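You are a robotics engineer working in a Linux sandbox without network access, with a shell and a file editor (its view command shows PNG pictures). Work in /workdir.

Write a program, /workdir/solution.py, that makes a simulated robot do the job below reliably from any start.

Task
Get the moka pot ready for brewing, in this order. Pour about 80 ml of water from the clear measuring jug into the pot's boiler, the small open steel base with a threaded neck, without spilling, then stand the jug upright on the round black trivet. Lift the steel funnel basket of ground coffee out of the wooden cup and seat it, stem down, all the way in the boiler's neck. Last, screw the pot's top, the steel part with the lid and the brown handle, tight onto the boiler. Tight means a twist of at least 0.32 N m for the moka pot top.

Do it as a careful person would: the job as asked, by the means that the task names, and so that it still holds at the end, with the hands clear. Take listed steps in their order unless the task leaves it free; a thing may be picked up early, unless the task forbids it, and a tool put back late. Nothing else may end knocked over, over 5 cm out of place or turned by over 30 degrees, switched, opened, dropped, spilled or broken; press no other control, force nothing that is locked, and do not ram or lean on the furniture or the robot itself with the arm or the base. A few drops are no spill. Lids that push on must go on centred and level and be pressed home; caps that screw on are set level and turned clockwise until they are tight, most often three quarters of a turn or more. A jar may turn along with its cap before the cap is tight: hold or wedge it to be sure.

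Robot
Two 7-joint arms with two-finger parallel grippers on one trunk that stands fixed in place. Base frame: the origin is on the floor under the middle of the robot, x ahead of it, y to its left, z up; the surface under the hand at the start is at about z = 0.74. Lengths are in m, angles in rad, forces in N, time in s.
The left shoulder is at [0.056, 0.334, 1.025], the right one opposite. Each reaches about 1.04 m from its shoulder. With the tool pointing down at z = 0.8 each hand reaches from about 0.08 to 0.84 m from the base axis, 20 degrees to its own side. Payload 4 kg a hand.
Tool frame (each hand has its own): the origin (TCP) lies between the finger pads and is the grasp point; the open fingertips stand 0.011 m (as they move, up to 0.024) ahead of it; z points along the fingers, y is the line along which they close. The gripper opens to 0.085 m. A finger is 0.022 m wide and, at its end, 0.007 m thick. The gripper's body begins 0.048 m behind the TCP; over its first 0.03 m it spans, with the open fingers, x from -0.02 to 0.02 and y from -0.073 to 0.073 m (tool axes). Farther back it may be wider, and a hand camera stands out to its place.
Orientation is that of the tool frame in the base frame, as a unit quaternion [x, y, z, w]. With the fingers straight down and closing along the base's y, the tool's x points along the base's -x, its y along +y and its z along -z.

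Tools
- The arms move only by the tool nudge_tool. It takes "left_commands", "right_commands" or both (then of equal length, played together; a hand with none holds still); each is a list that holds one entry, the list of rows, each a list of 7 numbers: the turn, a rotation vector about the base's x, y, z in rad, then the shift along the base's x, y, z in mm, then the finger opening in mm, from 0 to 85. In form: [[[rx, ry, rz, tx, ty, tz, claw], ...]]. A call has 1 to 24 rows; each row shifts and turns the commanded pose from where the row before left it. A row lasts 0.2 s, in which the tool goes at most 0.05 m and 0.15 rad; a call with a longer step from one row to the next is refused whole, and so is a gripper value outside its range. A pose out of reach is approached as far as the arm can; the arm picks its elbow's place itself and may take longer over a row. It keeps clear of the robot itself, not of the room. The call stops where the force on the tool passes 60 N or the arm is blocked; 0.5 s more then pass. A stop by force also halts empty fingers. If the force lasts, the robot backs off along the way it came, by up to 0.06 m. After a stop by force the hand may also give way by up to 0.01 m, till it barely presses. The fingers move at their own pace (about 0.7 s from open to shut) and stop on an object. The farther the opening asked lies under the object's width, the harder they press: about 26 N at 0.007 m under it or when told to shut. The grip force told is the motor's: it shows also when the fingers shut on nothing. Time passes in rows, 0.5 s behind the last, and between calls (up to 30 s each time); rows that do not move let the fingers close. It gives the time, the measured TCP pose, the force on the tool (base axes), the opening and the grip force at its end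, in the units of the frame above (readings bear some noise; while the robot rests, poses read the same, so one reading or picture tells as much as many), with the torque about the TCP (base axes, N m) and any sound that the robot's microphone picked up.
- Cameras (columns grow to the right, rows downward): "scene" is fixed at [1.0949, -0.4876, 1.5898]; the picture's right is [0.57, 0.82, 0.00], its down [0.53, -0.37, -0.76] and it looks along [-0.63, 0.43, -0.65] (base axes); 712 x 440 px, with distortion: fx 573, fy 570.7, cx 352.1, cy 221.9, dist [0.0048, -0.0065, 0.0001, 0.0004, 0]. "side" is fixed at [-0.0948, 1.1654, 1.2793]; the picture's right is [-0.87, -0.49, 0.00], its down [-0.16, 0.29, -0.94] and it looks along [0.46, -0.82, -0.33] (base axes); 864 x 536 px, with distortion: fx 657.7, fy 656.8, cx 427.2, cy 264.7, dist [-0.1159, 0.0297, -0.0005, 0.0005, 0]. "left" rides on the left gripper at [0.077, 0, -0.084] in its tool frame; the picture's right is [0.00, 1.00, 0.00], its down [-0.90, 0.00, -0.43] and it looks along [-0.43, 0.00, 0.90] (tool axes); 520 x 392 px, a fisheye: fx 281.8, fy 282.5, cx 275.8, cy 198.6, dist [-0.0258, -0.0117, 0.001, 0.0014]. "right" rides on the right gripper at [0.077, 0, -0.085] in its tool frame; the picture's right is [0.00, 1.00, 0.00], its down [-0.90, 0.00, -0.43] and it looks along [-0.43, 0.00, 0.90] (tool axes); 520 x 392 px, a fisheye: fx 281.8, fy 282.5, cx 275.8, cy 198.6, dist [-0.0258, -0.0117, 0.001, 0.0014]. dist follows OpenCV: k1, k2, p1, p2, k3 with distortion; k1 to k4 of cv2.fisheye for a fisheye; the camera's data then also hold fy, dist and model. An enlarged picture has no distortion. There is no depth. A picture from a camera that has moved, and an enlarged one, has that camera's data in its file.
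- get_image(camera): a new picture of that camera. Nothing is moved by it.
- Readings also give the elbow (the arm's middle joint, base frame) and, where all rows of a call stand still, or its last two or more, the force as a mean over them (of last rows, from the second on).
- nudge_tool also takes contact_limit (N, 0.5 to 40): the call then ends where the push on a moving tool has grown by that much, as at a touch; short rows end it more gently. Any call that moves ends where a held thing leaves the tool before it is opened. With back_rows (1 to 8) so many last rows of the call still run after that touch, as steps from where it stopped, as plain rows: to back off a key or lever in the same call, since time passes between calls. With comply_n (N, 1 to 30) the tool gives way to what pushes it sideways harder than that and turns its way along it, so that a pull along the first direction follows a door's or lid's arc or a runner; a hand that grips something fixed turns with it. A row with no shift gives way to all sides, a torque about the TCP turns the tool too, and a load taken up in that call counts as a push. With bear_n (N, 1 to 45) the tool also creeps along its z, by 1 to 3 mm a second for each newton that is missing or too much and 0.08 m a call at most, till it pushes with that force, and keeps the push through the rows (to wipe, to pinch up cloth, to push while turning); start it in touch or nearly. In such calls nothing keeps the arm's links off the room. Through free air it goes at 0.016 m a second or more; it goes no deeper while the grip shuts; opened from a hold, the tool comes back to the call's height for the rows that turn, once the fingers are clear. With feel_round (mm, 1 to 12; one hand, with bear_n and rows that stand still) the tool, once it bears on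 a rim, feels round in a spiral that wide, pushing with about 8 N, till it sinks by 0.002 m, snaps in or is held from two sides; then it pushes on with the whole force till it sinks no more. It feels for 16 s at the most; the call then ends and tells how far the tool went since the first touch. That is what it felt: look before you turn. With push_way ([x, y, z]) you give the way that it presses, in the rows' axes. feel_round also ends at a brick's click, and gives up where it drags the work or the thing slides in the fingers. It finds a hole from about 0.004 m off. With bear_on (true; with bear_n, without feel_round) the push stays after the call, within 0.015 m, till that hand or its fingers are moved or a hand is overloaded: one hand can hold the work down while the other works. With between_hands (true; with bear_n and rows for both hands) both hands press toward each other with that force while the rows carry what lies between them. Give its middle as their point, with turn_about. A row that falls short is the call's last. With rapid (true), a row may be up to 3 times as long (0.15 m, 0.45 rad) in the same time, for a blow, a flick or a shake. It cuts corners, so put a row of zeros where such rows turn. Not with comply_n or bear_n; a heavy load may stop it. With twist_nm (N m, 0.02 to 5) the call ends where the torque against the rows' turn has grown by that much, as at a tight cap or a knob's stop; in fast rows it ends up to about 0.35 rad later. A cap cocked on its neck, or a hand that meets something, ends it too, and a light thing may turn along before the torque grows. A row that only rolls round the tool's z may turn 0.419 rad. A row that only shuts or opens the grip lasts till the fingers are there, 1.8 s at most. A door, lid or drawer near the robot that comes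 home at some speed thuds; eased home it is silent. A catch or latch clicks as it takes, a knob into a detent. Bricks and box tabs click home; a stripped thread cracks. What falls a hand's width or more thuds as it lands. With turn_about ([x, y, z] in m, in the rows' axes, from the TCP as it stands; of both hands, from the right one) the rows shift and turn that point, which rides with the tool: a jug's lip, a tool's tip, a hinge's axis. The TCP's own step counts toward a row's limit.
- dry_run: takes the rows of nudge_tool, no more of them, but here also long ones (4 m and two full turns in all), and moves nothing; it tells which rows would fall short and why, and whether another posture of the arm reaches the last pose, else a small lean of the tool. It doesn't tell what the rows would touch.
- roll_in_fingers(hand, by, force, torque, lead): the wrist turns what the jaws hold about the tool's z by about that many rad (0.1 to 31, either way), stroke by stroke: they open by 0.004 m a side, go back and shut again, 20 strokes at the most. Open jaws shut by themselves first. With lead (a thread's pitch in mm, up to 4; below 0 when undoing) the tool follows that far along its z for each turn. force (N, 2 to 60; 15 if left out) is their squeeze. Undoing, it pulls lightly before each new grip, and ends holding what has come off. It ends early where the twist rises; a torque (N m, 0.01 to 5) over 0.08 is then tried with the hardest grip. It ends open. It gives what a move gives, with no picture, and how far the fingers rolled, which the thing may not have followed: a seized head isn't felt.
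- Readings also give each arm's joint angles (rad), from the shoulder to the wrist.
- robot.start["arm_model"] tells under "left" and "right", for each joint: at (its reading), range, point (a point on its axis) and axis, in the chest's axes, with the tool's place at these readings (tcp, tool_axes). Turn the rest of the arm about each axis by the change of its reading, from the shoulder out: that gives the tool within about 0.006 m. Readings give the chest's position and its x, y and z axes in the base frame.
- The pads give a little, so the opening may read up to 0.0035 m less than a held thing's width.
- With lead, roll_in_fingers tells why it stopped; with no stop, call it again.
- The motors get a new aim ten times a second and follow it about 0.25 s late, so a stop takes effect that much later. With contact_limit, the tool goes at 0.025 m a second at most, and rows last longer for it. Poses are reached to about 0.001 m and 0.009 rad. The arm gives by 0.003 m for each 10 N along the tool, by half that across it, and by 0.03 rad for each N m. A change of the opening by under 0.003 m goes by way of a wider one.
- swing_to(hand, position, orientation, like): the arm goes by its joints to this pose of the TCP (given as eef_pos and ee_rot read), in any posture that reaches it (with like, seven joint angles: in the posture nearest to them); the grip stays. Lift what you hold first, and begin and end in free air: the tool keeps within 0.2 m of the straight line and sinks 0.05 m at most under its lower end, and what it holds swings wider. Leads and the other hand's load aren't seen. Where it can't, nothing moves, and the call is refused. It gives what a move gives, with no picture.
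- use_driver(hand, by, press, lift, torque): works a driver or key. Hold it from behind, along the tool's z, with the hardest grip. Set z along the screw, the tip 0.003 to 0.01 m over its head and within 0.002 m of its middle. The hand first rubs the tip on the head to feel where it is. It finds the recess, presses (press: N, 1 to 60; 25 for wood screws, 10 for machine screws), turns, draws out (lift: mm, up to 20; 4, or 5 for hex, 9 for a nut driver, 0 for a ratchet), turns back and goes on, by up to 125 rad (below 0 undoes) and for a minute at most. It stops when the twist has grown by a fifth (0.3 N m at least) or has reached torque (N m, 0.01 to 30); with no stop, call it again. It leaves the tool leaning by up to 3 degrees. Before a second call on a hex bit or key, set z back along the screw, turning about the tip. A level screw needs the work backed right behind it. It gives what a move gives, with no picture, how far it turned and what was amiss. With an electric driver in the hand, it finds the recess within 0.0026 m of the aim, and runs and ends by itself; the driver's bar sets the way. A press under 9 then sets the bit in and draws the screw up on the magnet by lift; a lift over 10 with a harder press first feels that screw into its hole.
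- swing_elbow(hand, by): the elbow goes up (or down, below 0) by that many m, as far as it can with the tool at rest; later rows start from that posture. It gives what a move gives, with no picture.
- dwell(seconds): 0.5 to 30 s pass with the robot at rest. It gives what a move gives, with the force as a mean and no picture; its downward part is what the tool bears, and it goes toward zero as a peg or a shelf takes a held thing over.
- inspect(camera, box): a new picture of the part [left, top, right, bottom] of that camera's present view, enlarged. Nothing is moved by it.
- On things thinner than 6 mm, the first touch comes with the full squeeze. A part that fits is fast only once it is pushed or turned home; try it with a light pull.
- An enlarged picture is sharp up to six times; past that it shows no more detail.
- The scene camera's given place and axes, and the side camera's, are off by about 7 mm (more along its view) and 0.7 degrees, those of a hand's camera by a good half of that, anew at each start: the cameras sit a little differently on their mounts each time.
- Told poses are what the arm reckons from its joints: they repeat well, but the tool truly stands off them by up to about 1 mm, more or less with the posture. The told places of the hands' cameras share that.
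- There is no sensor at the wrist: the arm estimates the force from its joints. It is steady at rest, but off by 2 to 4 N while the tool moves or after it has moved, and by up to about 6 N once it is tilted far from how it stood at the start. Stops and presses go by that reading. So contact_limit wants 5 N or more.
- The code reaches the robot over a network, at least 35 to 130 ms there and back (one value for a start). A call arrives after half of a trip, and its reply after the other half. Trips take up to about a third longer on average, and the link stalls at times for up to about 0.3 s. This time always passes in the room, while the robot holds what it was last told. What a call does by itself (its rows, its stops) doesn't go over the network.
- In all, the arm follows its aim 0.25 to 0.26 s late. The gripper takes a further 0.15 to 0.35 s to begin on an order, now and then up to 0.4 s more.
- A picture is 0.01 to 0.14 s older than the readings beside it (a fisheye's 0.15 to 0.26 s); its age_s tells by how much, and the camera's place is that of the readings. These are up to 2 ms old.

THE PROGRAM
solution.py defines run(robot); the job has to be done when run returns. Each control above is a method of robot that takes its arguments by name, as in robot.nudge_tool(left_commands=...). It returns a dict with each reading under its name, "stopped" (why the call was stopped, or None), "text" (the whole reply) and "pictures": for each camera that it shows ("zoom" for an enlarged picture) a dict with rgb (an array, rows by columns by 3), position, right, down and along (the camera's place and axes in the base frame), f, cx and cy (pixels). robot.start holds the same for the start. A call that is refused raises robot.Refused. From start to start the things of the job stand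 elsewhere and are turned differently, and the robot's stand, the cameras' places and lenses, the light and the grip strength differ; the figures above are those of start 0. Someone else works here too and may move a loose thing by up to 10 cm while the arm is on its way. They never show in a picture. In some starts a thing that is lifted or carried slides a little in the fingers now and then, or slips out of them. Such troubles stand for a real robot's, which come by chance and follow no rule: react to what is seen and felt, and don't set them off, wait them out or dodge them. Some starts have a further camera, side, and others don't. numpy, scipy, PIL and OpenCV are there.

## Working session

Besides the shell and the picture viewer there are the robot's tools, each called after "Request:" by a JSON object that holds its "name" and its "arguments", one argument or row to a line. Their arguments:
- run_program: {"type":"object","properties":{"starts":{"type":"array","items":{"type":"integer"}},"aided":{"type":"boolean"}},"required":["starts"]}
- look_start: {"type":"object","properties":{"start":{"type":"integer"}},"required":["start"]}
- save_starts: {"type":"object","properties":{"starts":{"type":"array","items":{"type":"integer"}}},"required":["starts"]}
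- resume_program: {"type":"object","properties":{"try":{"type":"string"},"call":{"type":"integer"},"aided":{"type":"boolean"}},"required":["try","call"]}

Start 0 reads:
clock: 0.0
left_eef_pos: [0.4554, 0.2963, 1.0794]
left_ee_rot: [0.0, 1.0, 0.0, 0.0]
left_wrist_force: [0.0, 0.0, 0.0]
left_ft_torque: [0.0, 0.0, 0.0]
left_grip_width: 0.0851
left_gripper_force: 0.0
left_joint angles: [-0.768, 0.52, -1.384, 1.491, 0.511, 1.546, 2.541]
left_elbow: [0.1991, 0.479, 1.3932]
right_eef_pos: [0.4514, -0.0845, 1.0341]
right_ee_rot: [-0.001, 1.0, 0.0, 0.0]
right_wrist_force: [0.0, 0.0, 0.0]
right_ft_torque: [0.0, 0.0, 0.0]
right_grip_width: 0.0851
right_gripper_force: 0.2
right_joint angles: [0.255, 0.422, -0.463, 1.408, 0.188, 1.354, 2.419]
right_elbow: [0.2261, -0.2928, 1.4101]
chest position: [0.0, -0.0, 1.025]
chest axes: [[1.0, -0.0002, 0.0], [0.0002, 1.0, 0.0], [0.0, 0.0, 1.0]]
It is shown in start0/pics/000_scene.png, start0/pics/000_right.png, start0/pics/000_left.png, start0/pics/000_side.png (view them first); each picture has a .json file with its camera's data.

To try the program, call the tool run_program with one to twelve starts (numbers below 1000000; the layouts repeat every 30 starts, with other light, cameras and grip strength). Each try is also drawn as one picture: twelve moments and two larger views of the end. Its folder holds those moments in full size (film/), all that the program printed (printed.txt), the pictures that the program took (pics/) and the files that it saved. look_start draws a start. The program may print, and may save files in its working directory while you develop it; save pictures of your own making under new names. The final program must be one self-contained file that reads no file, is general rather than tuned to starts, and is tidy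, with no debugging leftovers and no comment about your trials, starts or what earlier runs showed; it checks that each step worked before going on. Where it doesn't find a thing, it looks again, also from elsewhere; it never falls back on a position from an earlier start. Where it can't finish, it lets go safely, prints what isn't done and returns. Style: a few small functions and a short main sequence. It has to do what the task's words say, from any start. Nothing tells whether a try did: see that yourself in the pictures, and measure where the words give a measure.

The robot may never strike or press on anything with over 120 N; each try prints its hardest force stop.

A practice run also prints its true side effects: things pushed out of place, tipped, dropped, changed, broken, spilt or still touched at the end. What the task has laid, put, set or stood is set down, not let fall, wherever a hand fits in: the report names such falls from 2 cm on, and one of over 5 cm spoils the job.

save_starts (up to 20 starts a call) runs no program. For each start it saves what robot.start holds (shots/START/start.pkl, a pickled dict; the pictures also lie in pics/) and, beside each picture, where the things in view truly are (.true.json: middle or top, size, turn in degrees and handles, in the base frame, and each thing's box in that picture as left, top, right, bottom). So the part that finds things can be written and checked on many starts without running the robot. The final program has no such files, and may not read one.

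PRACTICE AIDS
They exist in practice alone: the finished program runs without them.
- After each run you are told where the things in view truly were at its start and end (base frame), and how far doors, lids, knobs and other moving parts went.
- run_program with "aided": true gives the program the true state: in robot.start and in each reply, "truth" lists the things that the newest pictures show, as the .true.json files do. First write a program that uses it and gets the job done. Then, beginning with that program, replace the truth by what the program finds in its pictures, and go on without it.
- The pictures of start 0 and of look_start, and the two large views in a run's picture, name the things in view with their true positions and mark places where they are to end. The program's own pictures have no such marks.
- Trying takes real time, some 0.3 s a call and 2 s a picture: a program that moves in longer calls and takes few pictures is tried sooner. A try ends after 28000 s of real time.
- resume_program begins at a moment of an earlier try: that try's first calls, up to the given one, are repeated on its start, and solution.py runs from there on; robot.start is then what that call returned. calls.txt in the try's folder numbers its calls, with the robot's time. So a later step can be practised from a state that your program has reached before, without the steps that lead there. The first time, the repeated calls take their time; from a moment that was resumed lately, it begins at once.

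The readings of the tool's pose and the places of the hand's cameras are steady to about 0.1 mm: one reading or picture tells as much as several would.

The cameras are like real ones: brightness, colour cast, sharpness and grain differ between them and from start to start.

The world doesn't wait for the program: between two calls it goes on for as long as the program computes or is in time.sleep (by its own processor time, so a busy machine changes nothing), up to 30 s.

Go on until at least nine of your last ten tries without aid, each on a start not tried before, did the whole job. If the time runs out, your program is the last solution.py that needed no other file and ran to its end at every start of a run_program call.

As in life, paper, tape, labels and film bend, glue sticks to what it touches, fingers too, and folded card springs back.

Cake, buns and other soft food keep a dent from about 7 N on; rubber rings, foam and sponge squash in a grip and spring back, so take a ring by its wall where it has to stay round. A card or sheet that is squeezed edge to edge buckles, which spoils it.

```bash
cd /workdir; ls -laR . | head -50; cat start0/pics/*.json; nproc; free -g; python3 -c "import cv2, scipy, numpy, sys; print(cv2.__version__, scipy.__version__, numpy.__version__, sys.version)"; pip list 2>/dev/null
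```

```text
.:
total 16
drwxr-xr-x  4 agent agent 4096 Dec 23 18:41 .
drwxr-xr-x 22 root  root  4096 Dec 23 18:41 ..
drwxr-xr-x  2 agent agent 4096 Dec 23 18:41 pics
drwxr-xr-x  3 agent agent 4096 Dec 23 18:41 start0

./pics:
total 8
drwxr-xr-x 2 agent agent 4096 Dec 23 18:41 .
drwxr-xr-x 4 agent agent 4096 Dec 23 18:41 ..

./start0:
total 12
drwxr-xr-x 3 agent agent 4096 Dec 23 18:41 .
drwxr-xr-x 4 agent agent 4096 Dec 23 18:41 ..
drwxr-xr-x 2 agent agent 4096 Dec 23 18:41 pics

./start0/pics:
total 1748
drwxr-xr-x 2 agent agent   4096 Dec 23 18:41 .
drwxr-xr-x 3 agent agent   4096 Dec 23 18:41 ..
-rw-r--r-- 1 agent agent    272 Jan  1  1970 000_left.json
-rw-r--r-- 1 agent agent 328589 Jan  1  1970 000_left.png
-rw-r--r-- 1 agent agent    271 Jan  1  1970 000_right.json
-rw-r--r-- 1 agent agent 269089 Jan  1  1970 000_right.png
-rw-r--r-- 1 agent agent    274 Jan  1  1970 000_scene.json
-rw-r--r-- 1 agent agent 486258 Jan  1  1970 000_scene.png
-rw-r--r-- 1 agent agent    279 Jan  1  1970 000_side.json
-rw-r--r-- 1 agent agent 672417 Jan  1  1970 000_side.png
{"position": [0.3787, 0.2962, 1.1633], "right": [0.0018, 1.0, -0.001], "down": [0.9019, -0.0012, 0.4319], "along": [0.4319, -0.0016, -0.9019], "f": 281.8, "cx": 275.8, "cy": 198.6, "fy": 282.5, "dist": [-0.0258, -0.0117, 0.001, 0.0014], "model": "fisheye", "age_s": 0.215}{"position": [0.3749, -0.0849, 1.1186], "right": [0.0001, 1.0, -0.0], "down": [0.9025, -0.0001, 0.4307], "along": [0.4307, -0.0002, -0.9025], "f": 281.8, "cx": 275.8, "cy": 198.6, "fy": 282.5, "dist": [-0.0258, -0.0117, 0.001, 0.0014], "model": "fisheye", "age_s": 0.207}{"position": [1.0949, -0.4876, 1.5898], "right": [0.5657, 0.8246, 0.0], "down": [0.534, -0.3663, -0.762], "along": [-0.6284, 0.4311, -0.6475], "f": 573.0, "cx": 352.1, "cy": 221.9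, "fy": 570.7, "dist": [0.0048, -0.0065, 0.0001, 0.0004, 0], "model": "radial", "age_s": 0.016}{"position": [-0.0948, 1.1654, 1.2793], "right": [-0.8731, -0.4875, 0.0], "down": [-0.1618, 0.2898, -0.9433], "along": [0.4599, -0.8236, -0.3319], "f": 657.7, "cx": 427.2, "cy": 264.7, "fy": 656.8, "dist": [-0.1159, 0.0297, -0.0005, 0.0005, 0], "model": "radial", "age_s": 0.042}2
               total        used        free      shared  buff/cache   available
Mem:               3           0           3           0           0           3
Swap:              0           0           0
4.12.0 1.16.1 2.3.5 3.13.15 (main, Aug  5 2026, 12:25:43) [GCC 15.3.0]
```

View /workdir/start0/pics/000_scene.png

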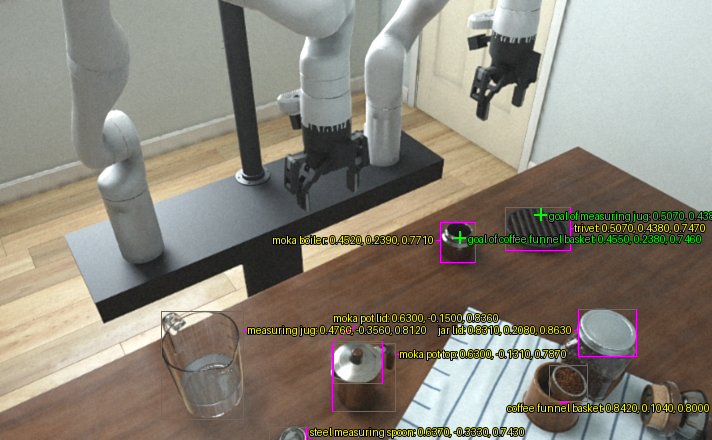

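View /workdir/start0/pics/000_right.png

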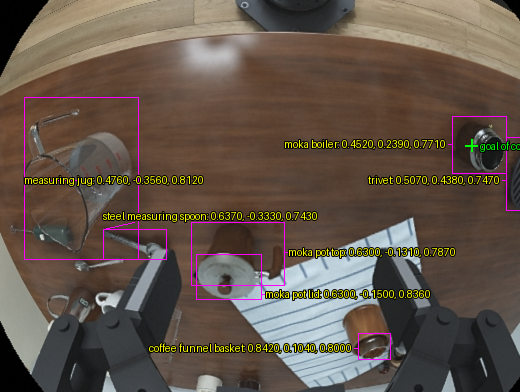

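View /workdir/start0/pics/000_left.png

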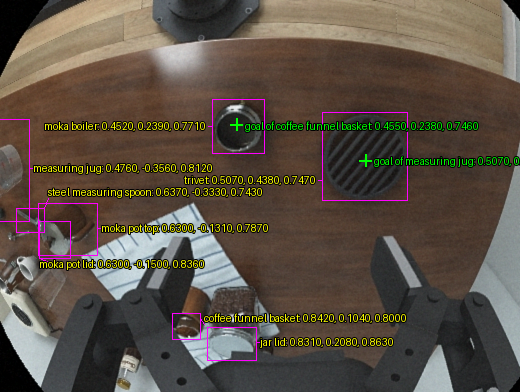

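View /workdir/start0/pics/000_side.png

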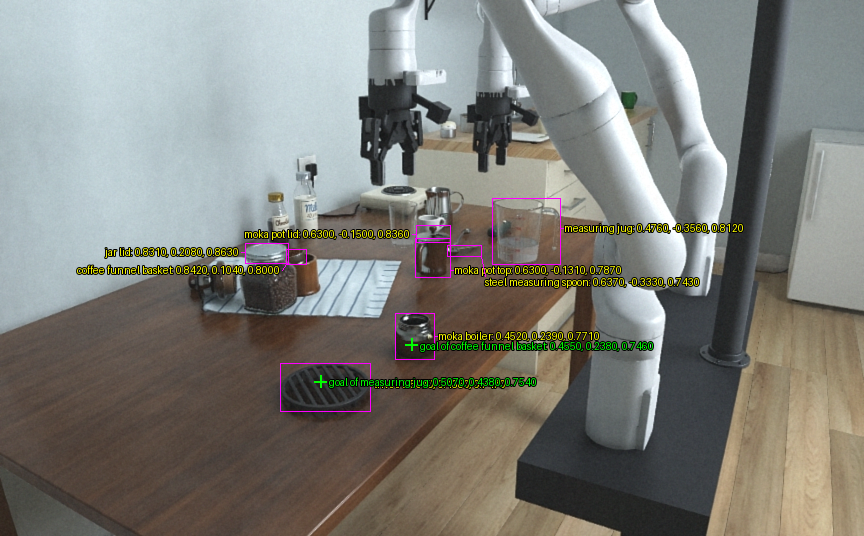

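Request:
{"name": "save_starts", "arguments": {
  "starts": [0,1,2,3,4,5,6,7,8,9,10,11,12,13,14,15,16,17,18,19]
}}

```text
shots/0: start.pkl, pics/000_scene.true.json, pics/000_right.true.json, pics/000_left.true.json, pics/000_side.true.json
shots/1: start.pkl, pics/000_scene.true.json, pics/000_right.true.json, pics/000_left.true.json, pics/000_side.true.json
shots/2: start.pkl, pics/000_scene.true.json, pics/000_right.true.json, pics/000_left.true.json, pics/000_side.true.json
shots/3: start.pkl, pics/000_scene.true.json, pics/000_right.true.json, pics/000_left.true.json, pics/000_side.true.json
shots/4: start.pkl, pics/000_scene.true.json, pics/000_right.true.json, pics/000_left.true.json, pics/000_side.true.json
shots/5: start.pkl, pics/000_scene.true.json, pics/000_right.true.json, pics/000_left.true.json, pics/000_side.true.json
shots/6: start.pkl, pics/000_scene.true.json, pics/000_right.true.json, pics/000_left.true.json, pics/000_side.true.json
shots/7: start.pkl, pics/000_scene.true.json, pics/000_right.true.json, pics/000_left.true.json, pics/000_side.true.json
shots/8: start.pkl, pics/000_scene.true.json, pics/000_right.true.json, pics/000_left.true.json, pics/000_side.true.json
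shots/9: start.pkl, pics/000_scene.true.json, pics/000_right.true.json, pics/000_left.true.json, pics/000_side.true.json
shots/10: start.pkl, pics/000_scene.true.json, pics/000_right.true.json, pics/000_left.true.json, pics/000_side.true.json
shots/11: start.pkl, pics/000_scene.true.json, pics/000_right.true.json, pics/000_left.true.json, pics/000_side.true.json
shots/12: start.pkl, pics/000_scene.true.json, pics/000_right.true.json, pics/000_left.true.json, pics/000_side.true.json
shots/13: start.pkl, pics/000_scene.true.json, pics/000_right.true.json, pics/000_left.true.json, pics/000_side.true.json
shots/14: start.pkl, pics/000_scene.true.json, pics/000_right.true.json, pics/000_left.true.json, pics/000_side.true.json
shots/15: start.pkl, pics/000_scene.true.json, pics/000_right.true.json, pics/000_left.true.json, pics/000_side.true.json
shots/16: start.pkl, pics/000_scene.true.json, pics/000_right.true.json, pics/000_left.true.json, pics/000_side.true.json
shots/17: start.pkl, pics/000_scene.true.json, pics/000_right.true.json, pics/000_left.true.json, pics/000_side.true.json
shots/18: start.pkl, pics/000_scene.true.json, pics/000_right.true.json, pics/000_left.true.json, pics/000_side.true.json
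shots/19: start.pkl, pics/000_scene.true.json, pics/000_right.true.json, pics/000_left.true.json, pics/000_side.true.json
```

```bash
cd /workdir; ls -R shots/0; for c in scene right left side; do cat shots/0/pics/000_$c.true.json; echo; echo; done; python3 -c "
import pickle
d=pickle.load(open('shots/0/start.pkl','rb'))
for k,v in d.items():
    if k=='pictures':
        for c,p in v.items(): print(c,{a:(b.shape if a=='rgb' else b) for a,b in p.items()})
    else: print(k,':',v)
"
```

```text
shots/0:
pics
start.pkl

shots/0/pics:
000_left.json
000_left.png
000_left.true.json
000_right.json
000_right.png
000_right.true.json
000_scene.json
000_scene.png
000_scene.true.json
000_side.json
000_side.png
000_side.true.json
{"time_s": 0.0, "things": [{"name": "measuring jug", "centre": [0.476, -0.356, 0.812], "size": [0.173, 0.12, 0.145], "yaw": -166.0, "tilt": 0, "foot_top_z": [0.74, 0.885], "handles": [[0.398, -0.375, 0.82]], "box": [161, 311, 243, 419]}, {"name": "moka boiler", "centre": [0.452, 0.239, 0.771], "size": [0.08, 0.073, 0.063], "yaw": 167.0, "tilt": 0, "foot_top_z": [0.74, 0.803], "box": [440, 222, 475, 262]}, {"name": "trivet", "top": [0.507, 0.438, 0.754], "size": [0.098, 0.098], "yaw": 145.0}, {"name": "coffee funnel basket", "centre": [0.842, 0.104, 0.8], "size": [0.055, 0.055, 0.058], "yaw": -33.0, "tilt": 12, "foot_top_z": [0.765, 0.836], "box": [549, 365, 587, 401]}, {"name": "moka boiler neck", "top": [0.455, 0.238, 0.746], "size": [0.051, 0.051], "yaw": -66.0}, {"name": "moka pot lid", "centre": [0.63, -0.15, 0.836], "handles": [[0.63, -0.15, 0.852]], "moves": "turns", "axis": [-1.0, 0.0, 0.0], "pivot": [0.63, -0.108, 0.832], "now": -0.0, "shut_open": [0.0, 112.0], "box": [333, 341, 382, 383]}, {"name": "moka pot top", "centre": [0.63, -0.131, 0.787],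 "size": [0.12, 0.081, 0.094], "yaw": -90.0, "tilt": 0, "foot_top_z": [0.74, 0.834], "box": [332, 343, 395, 411]}, {"name": "trivet", "centre": [0.507, 0.438, 0.747], "size": [0.144, 0.144, 0.014], "yaw": 145.0, "tilt": 0, "foot_top_z": [0.74, 0.754], "box": [505, 207, 570, 250]}, {"name": "steel measuring spoon", "centre": [0.637, -0.333, 0.743], "size": [0.139, 0.042, 0.016], "yaw": 75.0, "tilt": 7, "foot_top_z": [0.726, 0.759], "box": [269, 427, 306, 445]}, {"name": "jar lid", "centre": [0.831, 0.208, 0.863], "size": [0.088, 0.088, 0.017], "yaw": 8.0, "tilt": 0, "foot_top_z": [0.854, 0.871], "box": [578, 309, 636, 356]}]}

{"time_s": 0.0, "things": [{"name": "measuring jug", "centre": [0.476, -0.356, 0.812], "size": [0.173, 0.12, 0.145], "yaw": -166.0, "tilt": 0, "foot_top_z": [0.74, 0.885], "handles": [[0.398, -0.375, 0.82]], "box": [24, 97, 138, 259]}, {"name": "moka boiler", "centre": [0.452, 0.239, 0.771], "size": [0.08, 0.073, 0.063], "yaw": 167.0, "tilt": 0, "foot_top_z": [0.74, 0.803], "box": [452, 116, 506, 173]}, {"name": "trivet", "top": [0.507, 0.438, 0.754], "size": [0.098, 0.098], "yaw": 145.0}, {"name": "coffee funnel basket", "centre": [0.842, 0.104, 0.8], "size": [0.055, 0.055, 0.058], "yaw": -33.0, "tilt": 12, "foot_top_z": [0.765, 0.836], "box": [358, 333, 390, 359]}, {"name": "moka boiler neck", "top": [0.455, 0.238, 0.746], "size": [0.051, 0.051], "yaw": -66.0}, {"name": "moka pot lid", "centre": [0.63, -0.15, 0.836], "handles": [[0.63, -0.15, 0.852]], "moves": "turns", "axis": [-1.0, 0.0, 0.0], "pivot": [0.63, -0.108, 0.832], "now": -0.0, "shut_open": [0.0, 112.0], "box": [196, 254, 261, 299]}, {"name": "moka pot top", "centre": [0.63, -0.131, 0.787], "size": [0.12, 0.081, 0.094], "yaw": -90.0, "tilt": 0, "foot_top_z": [0.74, 0.834], "box": [191,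 222, 284, 285]}, {"name": "trivet", "centre": [0.507, 0.438, 0.747], "size": [0.144, 0.144, 0.014], "yaw": 145.0, "tilt": 0, "foot_top_z": [0.74, 0.754], "box": [506, 137, 549, 210]}, {"name": "steel measuring spoon", "centre": [0.637, -0.333, 0.743], "size": [0.139, 0.042, 0.016], "yaw": 75.0, "tilt": 7, "foot_top_z": [0.726, 0.759], "box": [103, 229, 166, 259]}, {"name": "jar lid", "centre": [0.831, 0.208, 0.863], "size": [0.088, 0.088, 0.017], "yaw": 8.0, "tilt": 0, "foot_top_z": [0.854, 0.871]}]}

{"time_s": 0.0, "things": [{"name": "measuring jug", "centre": [0.476, -0.356, 0.812], "size": [0.173, 0.12, 0.145], "yaw": -166.0, "tilt": 0, "foot_top_z": [0.74, 0.885], "handles": [[0.398, -0.375, 0.82]], "box": [-29, 119, 29, 221]}, {"name": "moka boiler", "centre": [0.452, 0.239, 0.771], "size": [0.08, 0.073, 0.063], "yaw": 167.0, "tilt": 0, "foot_top_z": [0.74, 0.803], "box": [212, 99, 264, 153]}, {"name": "trivet", "top": [0.507, 0.438, 0.754], "size": [0.098, 0.098], "yaw": 145.0}, {"name": "coffee funnel basket", "centre": [0.842, 0.104, 0.8], "size": [0.055, 0.055, 0.058], "yaw": -33.0, "tilt": 12, "foot_top_z": [0.765, 0.836], "box": [172, 313, 200, 339]}, {"name": "moka boiler neck", "top": [0.455, 0.238, 0.746], "size": [0.051, 0.051], "yaw": -66.0}, {"name": "moka pot lid", "centre": [0.63, -0.15, 0.836], "handles": [[0.63, -0.15, 0.852]], "moves": "turns", "axis": [-1.0, 0.0, 0.0], "pivot": [0.63, -0.108, 0.832], "now": -0.0, "shut_open": [0.0, 112.0], "box": [39, 221, 70, 258]}, {"name": "moka pot top", "centre": [0.63, -0.131, 0.787], "size": [0.12, 0.081, 0.094], "yaw": -90.0, "tilt": 0, "foot_top_z": [0.74, 0.834], "box": [38, 203, 97, 255]}, {"name": "trivet", "centre": [0.507, 0.438, 0.747], "size": [0.144, 0.144, 0.014], "yaw": 145.0, "tilt": 0, "foot_top_z":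 [0.74, 0.754], "box": [322, 112, 407, 200]}, {"name": "steel measuring spoon", "centre": [0.637, -0.333, 0.743], "size": [0.139, 0.042, 0.016], "yaw": 75.0, "tilt": 7, "foot_top_z": [0.726, 0.759], "box": [16, 208, 44, 232]}, {"name": "jar lid", "centre": [0.831, 0.208, 0.863], "size": [0.088, 0.088, 0.017], "yaw": 8.0, "tilt": 0, "foot_top_z": [0.854, 0.871], "box": [207, 327, 256, 360]}]}

{"time_s": 0.0, "things": [{"name": "measuring jug", "centre": [0.476, -0.356, 0.812], "size": [0.173, 0.12, 0.145], "yaw": -166.0, "tilt": 0, "foot_top_z": [0.74, 0.885], "handles": [[0.398, -0.375, 0.82]], "box": [492, 198, 560, 264]}, {"name": "moka boiler", "centre": [0.452, 0.239, 0.771], "size": [0.08, 0.073, 0.063], "yaw": 167.0, "tilt": 0, "foot_top_z": [0.74, 0.803], "box": [395, 313, 434, 359]}, {"name": "trivet", "top": [0.507, 0.438, 0.754], "size": [0.098, 0.098], "yaw": 145.0}, {"name": "coffee funnel basket", "centre": [0.842, 0.104, 0.8], "size": [0.055, 0.055, 0.058], "yaw": -33.0, "tilt": 12, "foot_top_z": [0.765, 0.836], "box": [286, 249, 306, 264]}, {"name": "moka boiler neck", "top": [0.455, 0.238, 0.746], "size": [0.051, 0.051], "yaw": -66.0}, {"name": "moka pot lid", "centre": [0.63, -0.15, 0.836], "handles": [[0.63, -0.15, 0.852]], "moves": "turns", "axis": [-1.0, 0.0, 0.0], "pivot": [0.63, -0.108, 0.832], "now": -0.0, "shut_open": [0.0, 112.0], "box": [416, 225, 450, 242]}, {"name": "moka pot top", "centre": [0.63, -0.131, 0.787], "size": [0.12, 0.081, 0.094], "yaw": -90.0, "tilt": 0, "foot_top_z": [0.74, 0.834], "box": [415, 238, 450, 277]}, {"name": "trivet", "centre": [0.507, 0.438, 0.747], "size": [0.144, 0.144, 0.014], "yaw": 145.0, "tilt": 0, "foot_top_z": [0.74, 0.754], "box": [280, 363, 370, 411]}, {"name": "steel measuring spoon", "centre": [0.637,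 -0.333, 0.743], "size": [0.139, 0.042, 0.016], "yaw": 75.0, "tilt": 7, "foot_top_z": [0.726, 0.759], "box": [447, 245, 481, 256]}, {"name": "jar lid", "centre": [0.831, 0.208, 0.863], "size": [0.088, 0.088, 0.017], "yaw": 8.0, "tilt": 0, "foot_top_z": [0.854, 0.871], "box": [245, 243, 288, 263]}]}

stopped : None
text : clock: 0.0
left_eef_pos: [0.4554, 0.2963, 1.0794]
left_ee_rot: [0.0, 1.0, 0.0, 0.0]
left_wrist_force: [0.0, 0.0, 0.0]
left_ft_torque: [0.0, 0.0, 0.0]
left_grip_width: 0.0851
left_gripper_force: 0.0
left_joint angles: [-0.768, 0.52, -1.384, 1.491, 0.511, 1.546, 2.541]
left_elbow: [0.1991, 0.479, 1.3932]
right_eef_pos: [0.4514, -0.0845, 1.0341]
right_ee_rot: [-0.001, 1.0, 0.0, 0.0]
right_wrist_force: [0.0, 0.0, 0.0]
right_ft_torque: [0.0, 0.0, 0.0]
right_grip_width: 0.0851
right_gripper_force: 0.2
right_joint angles: [0.255, 0.422, -0.463, 1.408, 0.188, 1.354, 2.419]
right_elbow: [0.2261, -0.2928, 1.4101]
chest position: [0.0, -0.0, 1.025]
chest axes: [[1.0, -0.0002, 0.0], [0.0002, 1.0, 0.0], [0.0, 0.0, 1.0]]
clock : 0.0
left_eef_pos : [0.4554, 0.2963, 1.0794]
left_ee_rot : [0.0, 1.0, 0.0, 0.0]
left_wrist_force : [0.0, 0.0, 0.0]
left_ft_torque : [0.0, 0.0, 0.0]
left_grip_width : 0.0851
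left_gripper_force : 0.0
left_joint angles : [-0.768, 0.52, -1.384, 1.491, 0.511, 1.546, 2.541]
left_elbow : [0.1991, 0.479, 1.3932]
right_eef_pos : [0.4514, -0.0845, 1.0341]
right_ee_rot : [-0.001, 1.0, 0.0, 0.0]
right_wrist_force : [0.0, 0.0, 0.0]
right_ft_torque : [0.0, 0.0, 0.0]
right_grip_width : 0.0851
right_gripper_force : 0.2
right_joint angles : [0.255, 0.422, -0.463, 1.408, 0.188, 1.354, 2.419]
right_elbow : [0.2261, -0.2928, 1.4101]
chest position : [0.0, -0.0, 1.025]
chest axes : [[1.0, -0.0002, 0.0], [0.0002, 1.0, 0.0], [0.0, 0.0, 1.0]]
scene {'position': array([ 1.0949, -0.4876,  1.5898]), 'right': array([0.5657, 0.8246, 0.    ]), 'down': array([ 0.534 , -0.3663, -0.762 ]), 'along': array([-0.6284,  0.4311, -0.6475]), 'f': 573.0, 'cx': 352.1, 'cy': 221.9, 'fy': 570.7, 'dist': array([ 0.0048, -0.0065,  0.0001,  0.0004,  0.    ]), 'model': 'radial', 'age_s': 0.016, 'rgb': (440, 712, 3)}
right {'position': array([ 0.3749, -0.0849,  1.1186]), 'right': array([ 1.e-04,  1.e+00, -0.e+00]), 'down': array([ 9.025e-01, -1.000e-04,  4.307e-01]), 'along': array([ 4.307e-01, -2.000e-04, -9.025e-01]), 'f': 281.8, 'cx': 275.8, 'cy': 198.6, 'fy': 282.5, 'dist': array([-0.0258, -0.0117,  0.001 ,  0.0014]), 'model': 'fisheye', 'age_s': 0.207, 'rgb': (392, 520, 3)}
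left {'position': array([0.3787, 0.2962, 1.1633]), 'right': array([ 0.0018,  1.    , -0.001 ]), 'down': array([ 0.9019, -0.0012,  0.4319]), 'along': array([ 0.4319, -0.0016, -0.9019]), 'f': 281.8, 'cx': 275.8, 'cy': 198.6, 'fy': 282.5, 'dist': array([-0.0258, -0.0117,  0.001 ,  0.0014]), 'model': 'fisheye', 'age_s': 0.215, 'rgb': (392, 520, 3)}
side {'position': array([-0.0948,  1.1654,  1.2793]), 'right': array([-0.8731, -0.4875,  0.    ]), 'down': array([-0.1618,  0.2898, -0.9433]), 'along': array([ 0.4599, -0.8236, -0.3319]), 'f': 657.7, 'cx': 427.2, 'cy': 264.7, 'fy': 656.8, 'dist': array([-0.1159,  0.0297, -0.0005,  0.0005,  0.    ]), 'model': 'radial', 'age_s': 0.042, 'rgb': (536, 864, 3)}
arm_model : {'left': {'at': [-0.76812, 0.52046, -1.38352, 1.49121, 0.51086, 1.54689, 2.54085], 'range': [[-3.05433, 3.05433], [-2.19911, 2.19911], [-3.05433, 3.05433], [0.03491, 2.53073], [-3.05433, 3.05433], [-2.04204, 2.04204], [-3.05433, 3.05433]], 'point': [[0.06, 0.33, -0.1284], [0.0563, 0.3339, 0.0], [0.1271, 0.4111, 0.1825], [0.1992, 0.4792, 0.3682], [0.368, 0.3568, 0.3664], [0.4553, 0.2967, 0.364], [0.4553, 0.2966, 0.1965]], 'axis': [[0.0, 0.0, -1.0], [-0.6947, 0.7193, 0.0], [0.3577, 0.3455, 0.8676], [0.4838, 0.7261, -0.4886], [0.8247, -0.5651, -0.0233], [0.5653, 0.8249, 0.0002], [0.0006, -0.0002, -1.0]], 'slides': [False, False, False, False, False, False, False], 'tcp': [0.4554, 0.2966, 0.0545], 'tool_axes': [[-1.0, 0.0, -0.0006], [0.0, 1.0, -0.0002], [0.0006, -0.0002, -1.0]]}, 'right': {'at': [0.25517, 0.4222, -0.46321, 1.40866, 0.1878, 1.3549, 2.41955], 'range': [[-3.05433, 3.05433], [-2.19911, 2.19911], [-3.05433, 3.05433], [0.03491, 2.53073], [-3.05433, 3.05433], [-2.04204, 2.04204], [-3.05433, 3.05433]], 'point': [[0.06, -0.33, -0.1284], [0.0614, -0.3352, 0.0], [0.1464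, -0.3196, 0.1919], [0.2258, -0.293, 0.385], [0.3745, -0.1534, 0.3415], [0.4519, -0.0848, 0.3187], [0.4517, -0.0846, 0.1513]], 'axis': [[0.0, 0.0, 1.0], [-0.2523, 0.9676, 0.0], [-0.3964, -0.1034, -0.9122], [-0.6201, 0.7629, 0.183], [-0.7321, -0.6465, 0.2145], [-0.6618, 0.7497, 0.0008], [0.0007, -0.0004, 1.0]], 'slides': [False, False, False, False, False, False, False], 'tcp': [0.4516, -0.0845, 0.0092], 'tool_axes': [[-1.0, -0.0012, 0.0007], [-0.0012, 1.0, 0.0005], [-0.0007, 0.0004, -1.0]]}}
```

Request:
{"name": "save_starts", "arguments": {
  "starts": [20,21,22,23,24,25,26,27,28,29,30,31,32,33,34,35,36,37,38,39]
}}

```text
shots/20: start.pkl, pics/000_scene.true.json, pics/000_right.true.json, pics/000_left.true.json, pics/000_side.true.json
shots/21: start.pkl, pics/000_scene.true.json, pics/000_right.true.json, pics/000_left.true.json, pics/000_side.true.json
shots/22: start.pkl, pics/000_scene.true.json, pics/000_right.true.json, pics/000_left.true.json, pics/000_side.true.json
shots/23: start.pkl, pics/000_scene.true.json, pics/000_right.true.json, pics/000_left.true.json, pics/000_side.true.json
shots/24: start.pkl, pics/000_scene.true.json, pics/000_right.true.json, pics/000_left.true.json, pics/000_side.true.json
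shots/25: start.pkl, pics/000_scene.true.json, pics/000_right.true.json, pics/000_left.true.json, pics/000_side.true.json
shots/26: start.pkl, pics/000_scene.true.json, pics/000_right.true.json, pics/000_left.true.json, pics/000_side.true.json
shots/27: start.pkl, pics/000_scene.true.json, pics/000_right.true.json, pics/000_left.true.json, pics/000_side.true.json
shots/28: start.pkl, pics/000_scene.true.json, pics/000_right.true.json, pics/000_left.true.json, pics/000_side.true.json
shots/29: start.pkl, pics/000_scene.true.json, pics/000_right.true.json, pics/000_left.true.json, pics/000_side.true.json
shots/30: start.pkl, pics/000_scene.true.json, pics/000_right.true.json, pics/000_left.true.json, pics/000_side.true.json
shots/31: start.pkl, pics/000_scene.true.json, pics/000_right.true.json, pics/000_left.true.json, pics/000_side.true.json
shots/32: start.pkl, pics/000_scene.true.json, pics/000_right.true.json, pics/000_left.true.json, pics/000_side.true.json
shots/33: start.pkl, pics/000_scene.true.json, pics/000_right.true.json, pics/000_left.true.json, pics/000_side.true.json
shots/34: start.pkl, pics/000_scene.true.json, pics/000_right.true.json, pics/000_left.true.json, pics/000_side.true.json
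shots/35: start.pkl, pics/000_scene.true.json, pics/000_right.true.json, pics/000_left.true.json, pics/000_side.true.json
shots/36: start.pkl, pics/000_scene.true.json, pics/000_right.true.json, pics/000_left.true.json, pics/000_side.true.json
shots/37: start.pkl, pics/000_scene.true.json, pics/000_right.true.json, pics/000_left.true.json, pics/000_side.true.json
shots/38: start.pkl, pics/000_scene.true.json, pics/000_right.true.json, pics/000_left.true.json, pics/000_side.true.json
shots/39: start.pkl, pics/000_scene.true.json, pics/000_right.true.json, pics/000_left.true.json, pics/000_side.true.json
```

```bash
cd /workdir; mkdir -p dev; cat > dev/summ.py <<'E'
import pickle, json, glob, sys, numpy as np
for s in range(40):
    try: d=pickle.load(open(f'shots/{s}/start.pkl','rb'))
    except: continue
    T={}
    for f in glob.glob(f'shots/{s}/pics/*.true.json'):
        for t in json.load(open(f))['things']:
            if 'centre' in t: T[t['name']]=t
    print('==',s,list(d['pictures']), d['left_eef_pos'], d['right_eef_pos'], np.round(d['pictures']['scene']['position'],2), d['chest position'])
    for n in ['measuring jug','moka boiler','trivet','coffee funnel basket','moka pot top']:
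        t=T.get(n)
        print('   ',n[:14].ljust(14), None if t is None else (t['centre'],t['size'],t['yaw'],t['tilt'],t['foot_top_z']))
    print('    others',[k for k in T if k not in ['measuring jug','moka boiler','trivet','coffee funnel basket','moka pot top','moka pot lid']])
E
python3 dev/summ.py | head -150
```

```text
== 0 ['scene', 'right', 'left', 'side'] [0.4554, 0.2963, 1.0794] [0.4514, -0.0845, 1.0341] [ 1.09 -0.49  1.59] [0.0, -0.0, 1.025]
    measuring jug  ([0.476, -0.356, 0.812], [0.173, 0.12, 0.145], -166.0, 0, [0.74, 0.885])
    moka boiler    ([0.452, 0.239, 0.771], [0.08, 0.073, 0.063], 167.0, 0, [0.74, 0.803])
    trivet         ([0.507, 0.438, 0.747], [0.144, 0.144, 0.014], 145.0, 0, [0.74, 0.754])
    coffee funnel  ([0.842, 0.104, 0.8], [0.055, 0.055, 0.058], -33.0, 12, [0.765, 0.836])
    moka pot top   ([0.63, -0.131, 0.787], [0.12, 0.081, 0.094], -90.0, 0, [0.74, 0.834])
    others ['steel measuring spoon', 'jar lid']
== 1 ['scene', 'right', 'left', 'side'] [0.4593, 0.0242, 1.144] [0.3799, -0.2597, 1.1349] [0.87 0.86 1.85] [-0.0001, 0.0001, 1.0248]
    measuring jug  ([0.395, -0.369, 0.812], [0.173, 0.12, 0.145], -100.0, 0, [0.74, 0.885])
    moka boiler    ([0.35, -0.203, 0.771], [0.08, 0.073, 0.063], 118.0, 0, [0.74, 0.803])
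    trivet         None
    coffee funnel  ([0.792, 0.054, 0.8], [0.055, 0.055, 0.058], -33.0, 12, [0.765, 0.836])
    moka pot top   ([0.58, -0.181, 0.787], [0.12, 0.081, 0.094], -90.0, 0, [0.74, 0.834])
    others ['jar lid']
== 2 ['scene', 'right', 'left', 'side'] [0.4688, 0.2751, 1.0401] [0.4286, -0.1664, 1.1121] [ 0.93 -0.44  1.54] [-0.0, -0.0, 1.0248]
    measuring jug  ([0.444, -0.148, 0.812], [0.173, 0.12, 0.145], -172.0, 0, [0.74, 0.885])
    moka boiler    ([0.535, 0.122, 0.771], [0.08, 0.073, 0.063], -100.0, 0, [0.74, 0.803])
    trivet         ([0.393, 0.114, 0.747], [0.144, 0.144, 0.014], -93.0, 0, [0.74, 0.754])
    coffee funnel  ([0.842, 0.104, 0.8], [0.055, 0.055, 0.058], -33.0, 12, [0.765, 0.836])
    moka pot top   ([0.63, -0.131, 0.787], [0.12, 0.081, 0.094], -90.0, 0, [0.74, 0.834])
    others ['jar lid', 'coffee bean jar', 'steel measuring spoon']
== 3 ['scene', 'right', 'left', 'side'] [0.474, 0.2673, 1.0851] [0.4448, -0.116, 1.0449] [ 0.86 -0.66  1.44] [0.0002, 0.0001, 1.0249]
    measuring jug  ([0.355, -0.287, 0.812], [0.173, 0.12, 0.145], -89.0, 0, [0.74, 0.885])
    moka boiler    ([0.393, 0.151, 0.771], [0.08, 0.073, 0.063], -171.0, 0, [0.74, 0.803])
    trivet         ([0.296, 0.363, 0.747], [0.144, 0.144, 0.014], -95.0, 0, [0.74, 0.754])
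    coffee funnel  ([0.742, 0.154, 0.8], [0.055, 0.055, 0.058], -33.0, 12, [0.765, 0.836])
    moka pot top   ([0.53, -0.081, 0.787], [0.12, 0.081, 0.094], -90.0, 0, [0.74, 0.834])
    others ['jar lid', 'steel measuring spoon', 'coffee bean jar', 'tall tumbler', 'wooden grounds cup', 'espresso cup', 'teaspoon']
== 4 ['scene', 'right', 'left', 'side'] [0.5021, 0.3755, 1.0355] [0.4431, -0.1241, 1.042] [ 0.82 -0.27  1.63] [0.0, 0.0, 1.0247]
    measuring jug  ([0.378, -0.146, 0.812], [0.173, 0.12, 0.145], 171.0, 0, [0.74, 0.885])
    moka boiler    ([0.32, 0.078, 0.771], [0.08, 0.073, 0.063], 41.0, 0, [0.74, 0.803])
    trivet         ([0.317, 0.404, 0.747], [0.144, 0.144, 0.014], 149.0, 0, [0.74, 0.754])
    coffee funnel  ([0.742, 0.104, 0.8], [0.055, 0.055, 0.058], -33.0, 12, [0.765, 0.836])
    moka pot top   ([0.53, -0.131, 0.787], [0.12, 0.081, 0.094], -90.0, 0, [0.74, 0.834])
    others ['jar lid', 'steel measuring spoon', 'coffee bean jar', 'tall tumbler', 'wooden grounds cup']
== 5 ['scene', 'right', 'left', 'side'] [0.4167, 0.1942, 1.12] [0.4883, -0.239, 1.0414] [ 0.77 -0.58  1.8 ] [0.0, 0.0002, 1.0247]
    measuring jug  ([0.32, -0.549, 0.812], [0.173, 0.12, 0.145], 177.0, 0, [0.74, 0.885])
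    moka boiler    ([0.428, 0.003, 0.771], [0.08, 0.073, 0.063], -12.0, 0, [0.74, 0.803])
    trivet         None
    coffee funnel  ([0.742, 0.054, 0.8], [0.055, 0.055, 0.058], -33.0, 12, [0.765, 0.836])
    moka pot top   ([0.53, -0.181, 0.787], [0.12, 0.081, 0.094], -90.0, 0, [0.74, 0.834])
    others ['steel measuring spoon', 'tall tumbler', 'espresso cup', 'jar lid', 'teaspoon']
== 6 ['scene', 'right', 'left', 'side'] [0.4496, 0.0962, 1.1258] [0.4823, -0.2509, 1.0493] [0.97 0.17 1.62] [-0.0001, 0.0001, 1.0248]
    measuring jug  ([0.409, -0.455, 0.812], [0.173, 0.12, 0.145], -24.0, 0, [0.74, 0.885])
    moka boiler    ([0.379, -0.085, 0.771], [0.08, 0.073, 0.063], 106.0, 0, [0.74, 0.803])
    trivet         ([0.418, 0.17, 0.747], [0.144, 0.144, 0.014], 85.0, 0, [0.74, 0.754])
    coffee funnel  ([0.792, 0.104, 0.8], [0.055, 0.055, 0.058], -33.0, 12, [0.765, 0.836])
    moka pot top   ([0.58, -0.131, 0.787], [0.12, 0.081, 0.094], -90.0, 0, [0.74, 0.834])
    others ['steel measuring spoon', 'tall tumbler', 'teaspoon', 'espresso cup', 'battery milk frother', 'frother switch', 'jar lid']
== 7 ['scene', 'right', 'left', 'side'] [0.4395, 0.1357, 1.0977] [0.4878, -0.2403, 1.0651] [ 1.07 -0.41  1.49] [-0.0, -0.0, 1.0249]
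    measuring jug  ([0.375, -0.312, 0.812], [0.173, 0.12, 0.145], -68.0, 0, [0.74, 0.885])
    moka boiler    ([0.316, -0.03, 0.771], [0.08, 0.073, 0.063], 18.0, 0, [0.74, 0.803])
    trivet         None
    coffee funnel  ([0.792, 0.054, 0.8], [0.055, 0.055, 0.058], -33.0, 12, [0.765, 0.836])
    moka pot top   ([0.58, -0.181, 0.787], [0.12, 0.081, 0.094], -90.0, 0, [0.74, 0.834])
    others ['steel measuring spoon', 'tall tumbler', 'jar lid', 'espresso cup', 'teaspoon']
== 8 ['scene', 'right', 'left', 'side'] [0.4208, 0.1847, 1.1414] [0.41, -0.2079, 1.1304] [0.83 0.3  1.64] [0.0, -0.0001, 1.0248]
    measuring jug  ([0.366, -0.209, 0.812], [0.173, 0.12, 0.145], 141.0, 0, [0.74, 0.885])
    moka boiler    ([0.307, -0.035, 0.771], [0.08, 0.073, 0.063], -111.0, 0, [0.74, 0.803])
    trivet         ([0.352, 0.29, 0.747], [0.144, 0.144, 0.014], 34.0, 0, [0.74, 0.754])
    coffee funnel  ([0.742, 0.154, 0.8], [0.055, 0.055, 0.058], -33.0, 12, [0.765, 0.836])
    moka pot top   ([0.53, -0.081, 0.787], [0.12, 0.081, 0.094], -90.0, 0, [0.74, 0.834])
    others ['steel measuring spoon', 'jar lid']
== 9 ['scene', 'right', 'left', 'side'] [0.4377, 0.1404, 1.0618] [0.4171, -0.1934, 1.1349] [ 0.89 -0.43  1.56] [0.0, 0.0001, 1.0248]
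    measuring jug  ([0.354, -0.185, 0.812], [0.173, 0.12, 0.145], 147.0, 0, [0.74, 0.885])
    moka boiler    ([0.357, -0.005, 0.771], [0.08, 0.073, 0.063], 69.0, 0, [0.74, 0.803])
    trivet         ([0.402, 0.214, 0.747], [0.144, 0.144, 0.014], 62.0, 0, [0.74, 0.754])
    coffee funnel  ([0.792, 0.054, 0.8], [0.055, 0.055, 0.058], -33.0, 12, [0.765, 0.836])
    moka pot top   ([0.58, -0.181, 0.787], [0.12, 0.081, 0.094], -90.0, 0, [0.74, 0.834])
    others ['jar lid', 'coffee bean jar']
== 10 ['scene', 'right', 'left', 'side'] [0.4533, 0.079, 1.0755] [0.4906, -0.2345, 1.0691] [ 0.96 -0.12  1.72] [-0.0001, 0.0, 1.0249]
    measuring jug  ([0.355, -0.396, 0.812], [0.173, 0.12, 0.145], 47.0, 0, [0.74, 0.885])
    moka boiler    ([0.269, -0.08, 0.771], [0.08, 0.073, 0.063], 167.0, 0, [0.74, 0.803])
    trivet         None
    coffee funnel  ([0.742, 0.054, 0.8], [0.055, 0.055, 0.058], -33.0, 12, [0.765, 0.836])
    moka pot top   ([0.53, -0.181, 0.787], [0.12, 0.081, 0.094], -90.0, 0, [0.74, 0.834])
    others ['steel measuring spoon', 'jar lid', 'tall tumbler', 'coffee bean jar', 'wooden grounds cup', 'espresso cup', 'teaspoon']
== 11 ['scene', 'right', 'left', 'side'] [0.5163, 0.3219, 1.036] [0.4406, -0.1307, 1.0812] [ 0.99 -0.43  1.42] [-0.0, 0.0, 1.0247]
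    measuring jug  ([0.373, -0.131, 0.812], [0.173, 0.12, 0.145], 150.0, 0, [0.74, 0.885])
    moka boiler    ([0.317, 0.103, 0.771], [0.08, 0.073, 0.063], -133.0, 0, [0.74, 0.803])
    trivet         ([0.421, 0.473, 0.747], [0.144, 0.144, 0.014], 8.0, 0, [0.74, 0.754])
    coffee funnel  ([0.792, 0.104, 0.8], [0.055, 0.055, 0.058], -33.0, 12, [0.765, 0.836])
    moka pot top   ([0.58, -0.131, 0.787], [0.12, 0.081, 0.094], -90.0, 0, [0.74, 0.834])
    others ['jar lid', 'coffee bean jar', 'steel measuring spoon', 'wooden grounds cup']
== 12 ['scene', 'right', 'left', 'side'] [0.4903, 0.2335, 1.0554] [0.4331, -0.1546, 1.1017] [1.08 0.18 1.66] [0.0, 0.0001, 1.0248]
    measuring jug  ([0.474, -0.379, 0.812], [0.173, 0.12, 0.145], -175.0, 0, [0.74, 0.885])
    moka boiler    ([0.364, 0.095, 0.771], [0.08, 0.073, 0.063], -177.0, 0, [0.74, 0.803])
    trivet         ([0.449, 0.371, 0.747], [0.144, 0.144, 0.014], 167.0, 0, [0.74, 0.754])
    coffee funnel  ([0.842, 0.104, 0.8], [0.055, 0.055, 0.058], -33.0, 12, [0.765, 0.836])
    moka pot top   ([0.63, -0.131, 0.787], [0.12, 0.081, 0.094], -90.0, 0, [0.74, 0.834])
    others ['jar lid', 'coffee bean jar', 'steel measuring spoon']
== 13 ['scene', 'right', 'left', 'side'] [0.4857, 0.2428, 1.0657] [0.4283, -0.1672, 1.0725] [ 0.93 -0.67  1.58] [-0.0001, 0.0001, 1.0249]
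    measuring jug  ([0.487, -0.456, 0.812], [0.173, 0.12, 0.145], -54.0, 0, [0.74, 0.885])
    moka boiler    ([0.4, 0.042, 0.771], [0.08, 0.073, 0.063], -28.0, 0, [0.74, 0.803])
    trivet         ([0.46, 0.214, 0.747], [0.144, 0.144, 0.014], -109.0, 0, [0.74, 0.754])
    coffee funnel  ([0.842, 0.154, 0.8], [0.055, 0.055, 0.058], -33.0, 12, [0.765, 0.836])
    moka pot top   ([0.63, -0.081, 0.787], [0.12, 0.081, 0.094], -90.0, 0, [0.74, 0.834])
    others ['jar lid', 'steel measuring spoon', 'coffee bean jar']
== 14 ['scene', 'right', 'left', 'side'] [0.3946, 0.2363, 1.1275] [0.4397, -0.1313, 1.0565] [ 0.75 -0.69  1.51] [0.0001, 0.0001, 1.0247]
    measuring jug  ([0.377, -0.282, 0.812], [0.173, 0.12, 0.145], -65.0, 0, [0.74, 0.885])
    moka boiler    ([0.39, 0.105, 0.771], [0.08, 0.073, 0.063], -144.0, 0, [0.74, 0.803])
    trivet         None
    coffee funnel  ([0.792, 0.154, 0.8], [0.055, 0.055, 0.058], -33.0, 12, [0.765, 0.836])
    moka pot top   ([0.58, -0.081, 0.787], [0.12, 0.081, 0.094], -90.0, 0, [0.74, 0.834])
    others ['steel measuring spoon', 'tall tumbler']
== 15 ['scene', 'right', 'left', 'side'] [0.4354, 0.1476, 1.1117] [0.4442, -0.3137, 1.0402] [ 1.08 -0.65  1.47] [0.0002, -0.0001, 1.0248]
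    measuring jug  ([0.448, -0.453, 0.812], [0.173, 0.12, 0.145], 25.0, 0, [0.74, 0.885])
    moka boiler    ([0.379, -0.076, 0.771], [0.08, 0.073, 0.063], 69.0, 0, [0.74, 0.803])
    trivet         ([0.413, 0.227, 0.747], [0.144, 0.144, 0.014], 126.0, 0, [0.74, 0.754])
    coffee funnel  ([0.842, 0.104, 0.8], [0.055, 0.055, 0.058], -33.0, 12, [0.765, 0.836])
    moka pot top   ([0.63, -0.131, 0.787], [0.12, 0.081, 0.094], -90.0, 0, [0.74, 0.834])
    others ['steel measuring spoon', 'frother switch', 'battery milk frother', 'teaspoon', 'tall tumbler', 'espresso cup']
== 16 ['scene', 'right', 'left', 'side'] [0.4718, 0.2693, 1.0887] [0.4415, -0.13, 1.0456] [ 0.96 -0.42  1.69] [-0.0001, 0.0, 1.0247]
    measuring jug  ([0.463, -0.327, 0.812], [0.173, 0.12, 0.145], 178.0, 0, [0.74, 0.885])
    moka boiler    ([0.539, 0.064, 0.771], [0.08, 0.073, 0.063], 128.0, 0, [0.74, 0.803])
    trivet         ([0.58, 0.424, 0.747], [0.144, 0.144, 0.014], -78.0, 0, [0.74, 0.754])
    coffee funnel  ([0.842, 0.104, 0.8], [0.055, 0.055, 0.058], -33.0, 12, [0.765, 0.836])
    moka pot top   ([0.63, -0.131, 0.787], [0.12, 0.081, 0.094], -90.0, 0, [0.74, 0.834])
    others ['steel measuring spoon', 'jar lid']
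== 17 ['scene', 'right', 'left', 'side'] [0.4257, 0.1736, 1.1081] [0.4218, -0.1814, 1.1096] [ 0.78 -0.65  1.96] [0.0, -0.0001, 1.025]
    measuring jug  ([0.396, -0.262, 0.812], [0.173, 0.12, 0.145], -7.0, 0, [0.74, 0.885])
    moka boiler    ([0.435, -0.11, 0.771], [0.08, 0.073, 0.063], -105.0, 0, [0.74, 0.803])
    trivet         None
    coffee funnel  ([0.792, 0.054, 0.8], [0.055, 0.055, 0.058], -33.0, 12, [0.765, 0.836])
    moka pot top   ([0.58, -0.181, 0.787], [0.12, 0.081, 0.094], -90.0, 0, [0.74, 0.834])
    others ['jar lid', 'steel measuring spoon']
== 18 ['scene', 'right', 'left', 'side'] [0.4502, 0.0941, 1.0728] [0.4506, -0.3039, 1.1112] [0.78 0.33 1.65] [0.0002, -0.0002, 1.0248]
    measuring jug  ([0.326, -0.367, 0.812], [0.173, 0.12, 0.145], 77.0, 0, [0.74, 0.885])
    moka boiler    ([0.308, -0.15, 0.771], [0.08, 0.073, 0.063], 5.0, 0, [0.74, 0.803])
    trivet         ([0.342, 0.202, 0.747], [0.144, 0.144, 0.014], -112.0, 0, [0.74, 0.754])
    coffee funnel  ([0.792, 0.054, 0.8], [0.055, 0.055, 0.058], -33.0, 12, [0.765, 0.836])
    moka pot top   ([0.58, -0.181, 0.787], [0.12, 0.081, 0.094], -90.0, 0, [0.74, 0.834])
    others ['steel measuring spoon', 'jar lid', 'coffee bean jar']
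== 19 ['scene', 'right', 'left', 'side'] [0.4502, 0.0931, 1.0424] [0.4489, -0.3068, 1.106] [ 0.66 -0.93  1.48] [-0.0001, 0.0, 1.0247]
    measuring jug  ([0.382, -0.485, 0.812], [0.173, 0.12, 0.145], 129.0, 0, [0.74, 0.885])
    moka boiler    ([0.409, -0.054, 0.771], [0.08, 0.073, 0.063], 134.0, 0, [0.74, 0.803])
    trivet         ([0.356, 0.273, 0.747], [0.144, 0.144, 0.014], -38.0, 0, [0.74, 0.754])
    coffee funnel  ([0.792, 0.054, 0.8], [0.055, 0.055, 0.058], -33.0, 12, [0.765, 0.836])
    moka pot top   ([0.58, -0.181, 0.787], [0.12, 0.081, 0.094], -90.0, 0, [0.74, 0.834])
    others ['jar lid', 'steel measuring spoon', 'coffee bean jar', 'wooden grounds cup', 'tall tumbler']
== 20 ['scene', 'right', 'left', 'side'] [0.4266, 0.1716, 1.0643] [0.4157, -0.1961, 1.0867] [ 0.82 -0.54  1.59] [0.0001, 0.0001, 1.0247]
    measuring jug  ([0.412, -0.278, 0.812], [0.173, 0.12, 0.145], -10.0, 0, [0.74, 0.885])
    moka boiler    ([0.417, -0.015, 0.771], [0.08, 0.073, 0.063], -4.0, 0, [0.74, 0.803])
    trivet         ([0.35, 0.446, 0.747], [0.144, 0.144, 0.014], -87.0, 0, [0.74, 0.754])
    coffee funnel  ([0.792, 0.104, 0.8], [0.055, 0.055, 0.058], -33.0, 12, [0.765, 0.836])
    moka pot top   ([0.58, -0.131, 0.787], [0.12, 0.081, 0.094], -90.0, 0, [0.74, 0.834])
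    others ['steel measuring spoon', 'jar lid', 'coffee bean jar']
== 21 ['scene', 'right', 'left', 'side'] [0.4424, 0.1254, 1.1301] [0.3821, -0.256, 1.1327] [ 1.04 -0.38  1.56] [-0.0, 0.0001, 1.0248]
    measuring jug  ([0.363, -0.308, 0.812], [0.173, 0.12, 0.145], 8.0, 0, [0.74, 0.885])
    moka boiler    ([0.368, -0.063, 0.771], [0.08, 0.073, 0.063], 41.0, 0, [0.74, 0.803])Traceback (most recent call last):
  File "/workdir/dev/summ.py", line 12, in <module>
    print('   ',n[:14].ljust(14), None if t is None else (t['centre'],t['size'],t['yaw'],t['tilt'],t['foot_top_z']))
    ~~~~~^^^^^^^^^^^^^^^^^^^^^^^^^^^^^^^^^^^^^^^^^^^^^^^^^^^^^^^^^^^^^^^^^^^^^^^^^^^^^^^^^^^^^^^^^^^^^^^^^^^^^^^^^^^
BrokenPipeError: [Errno 32] Broken pipe
```

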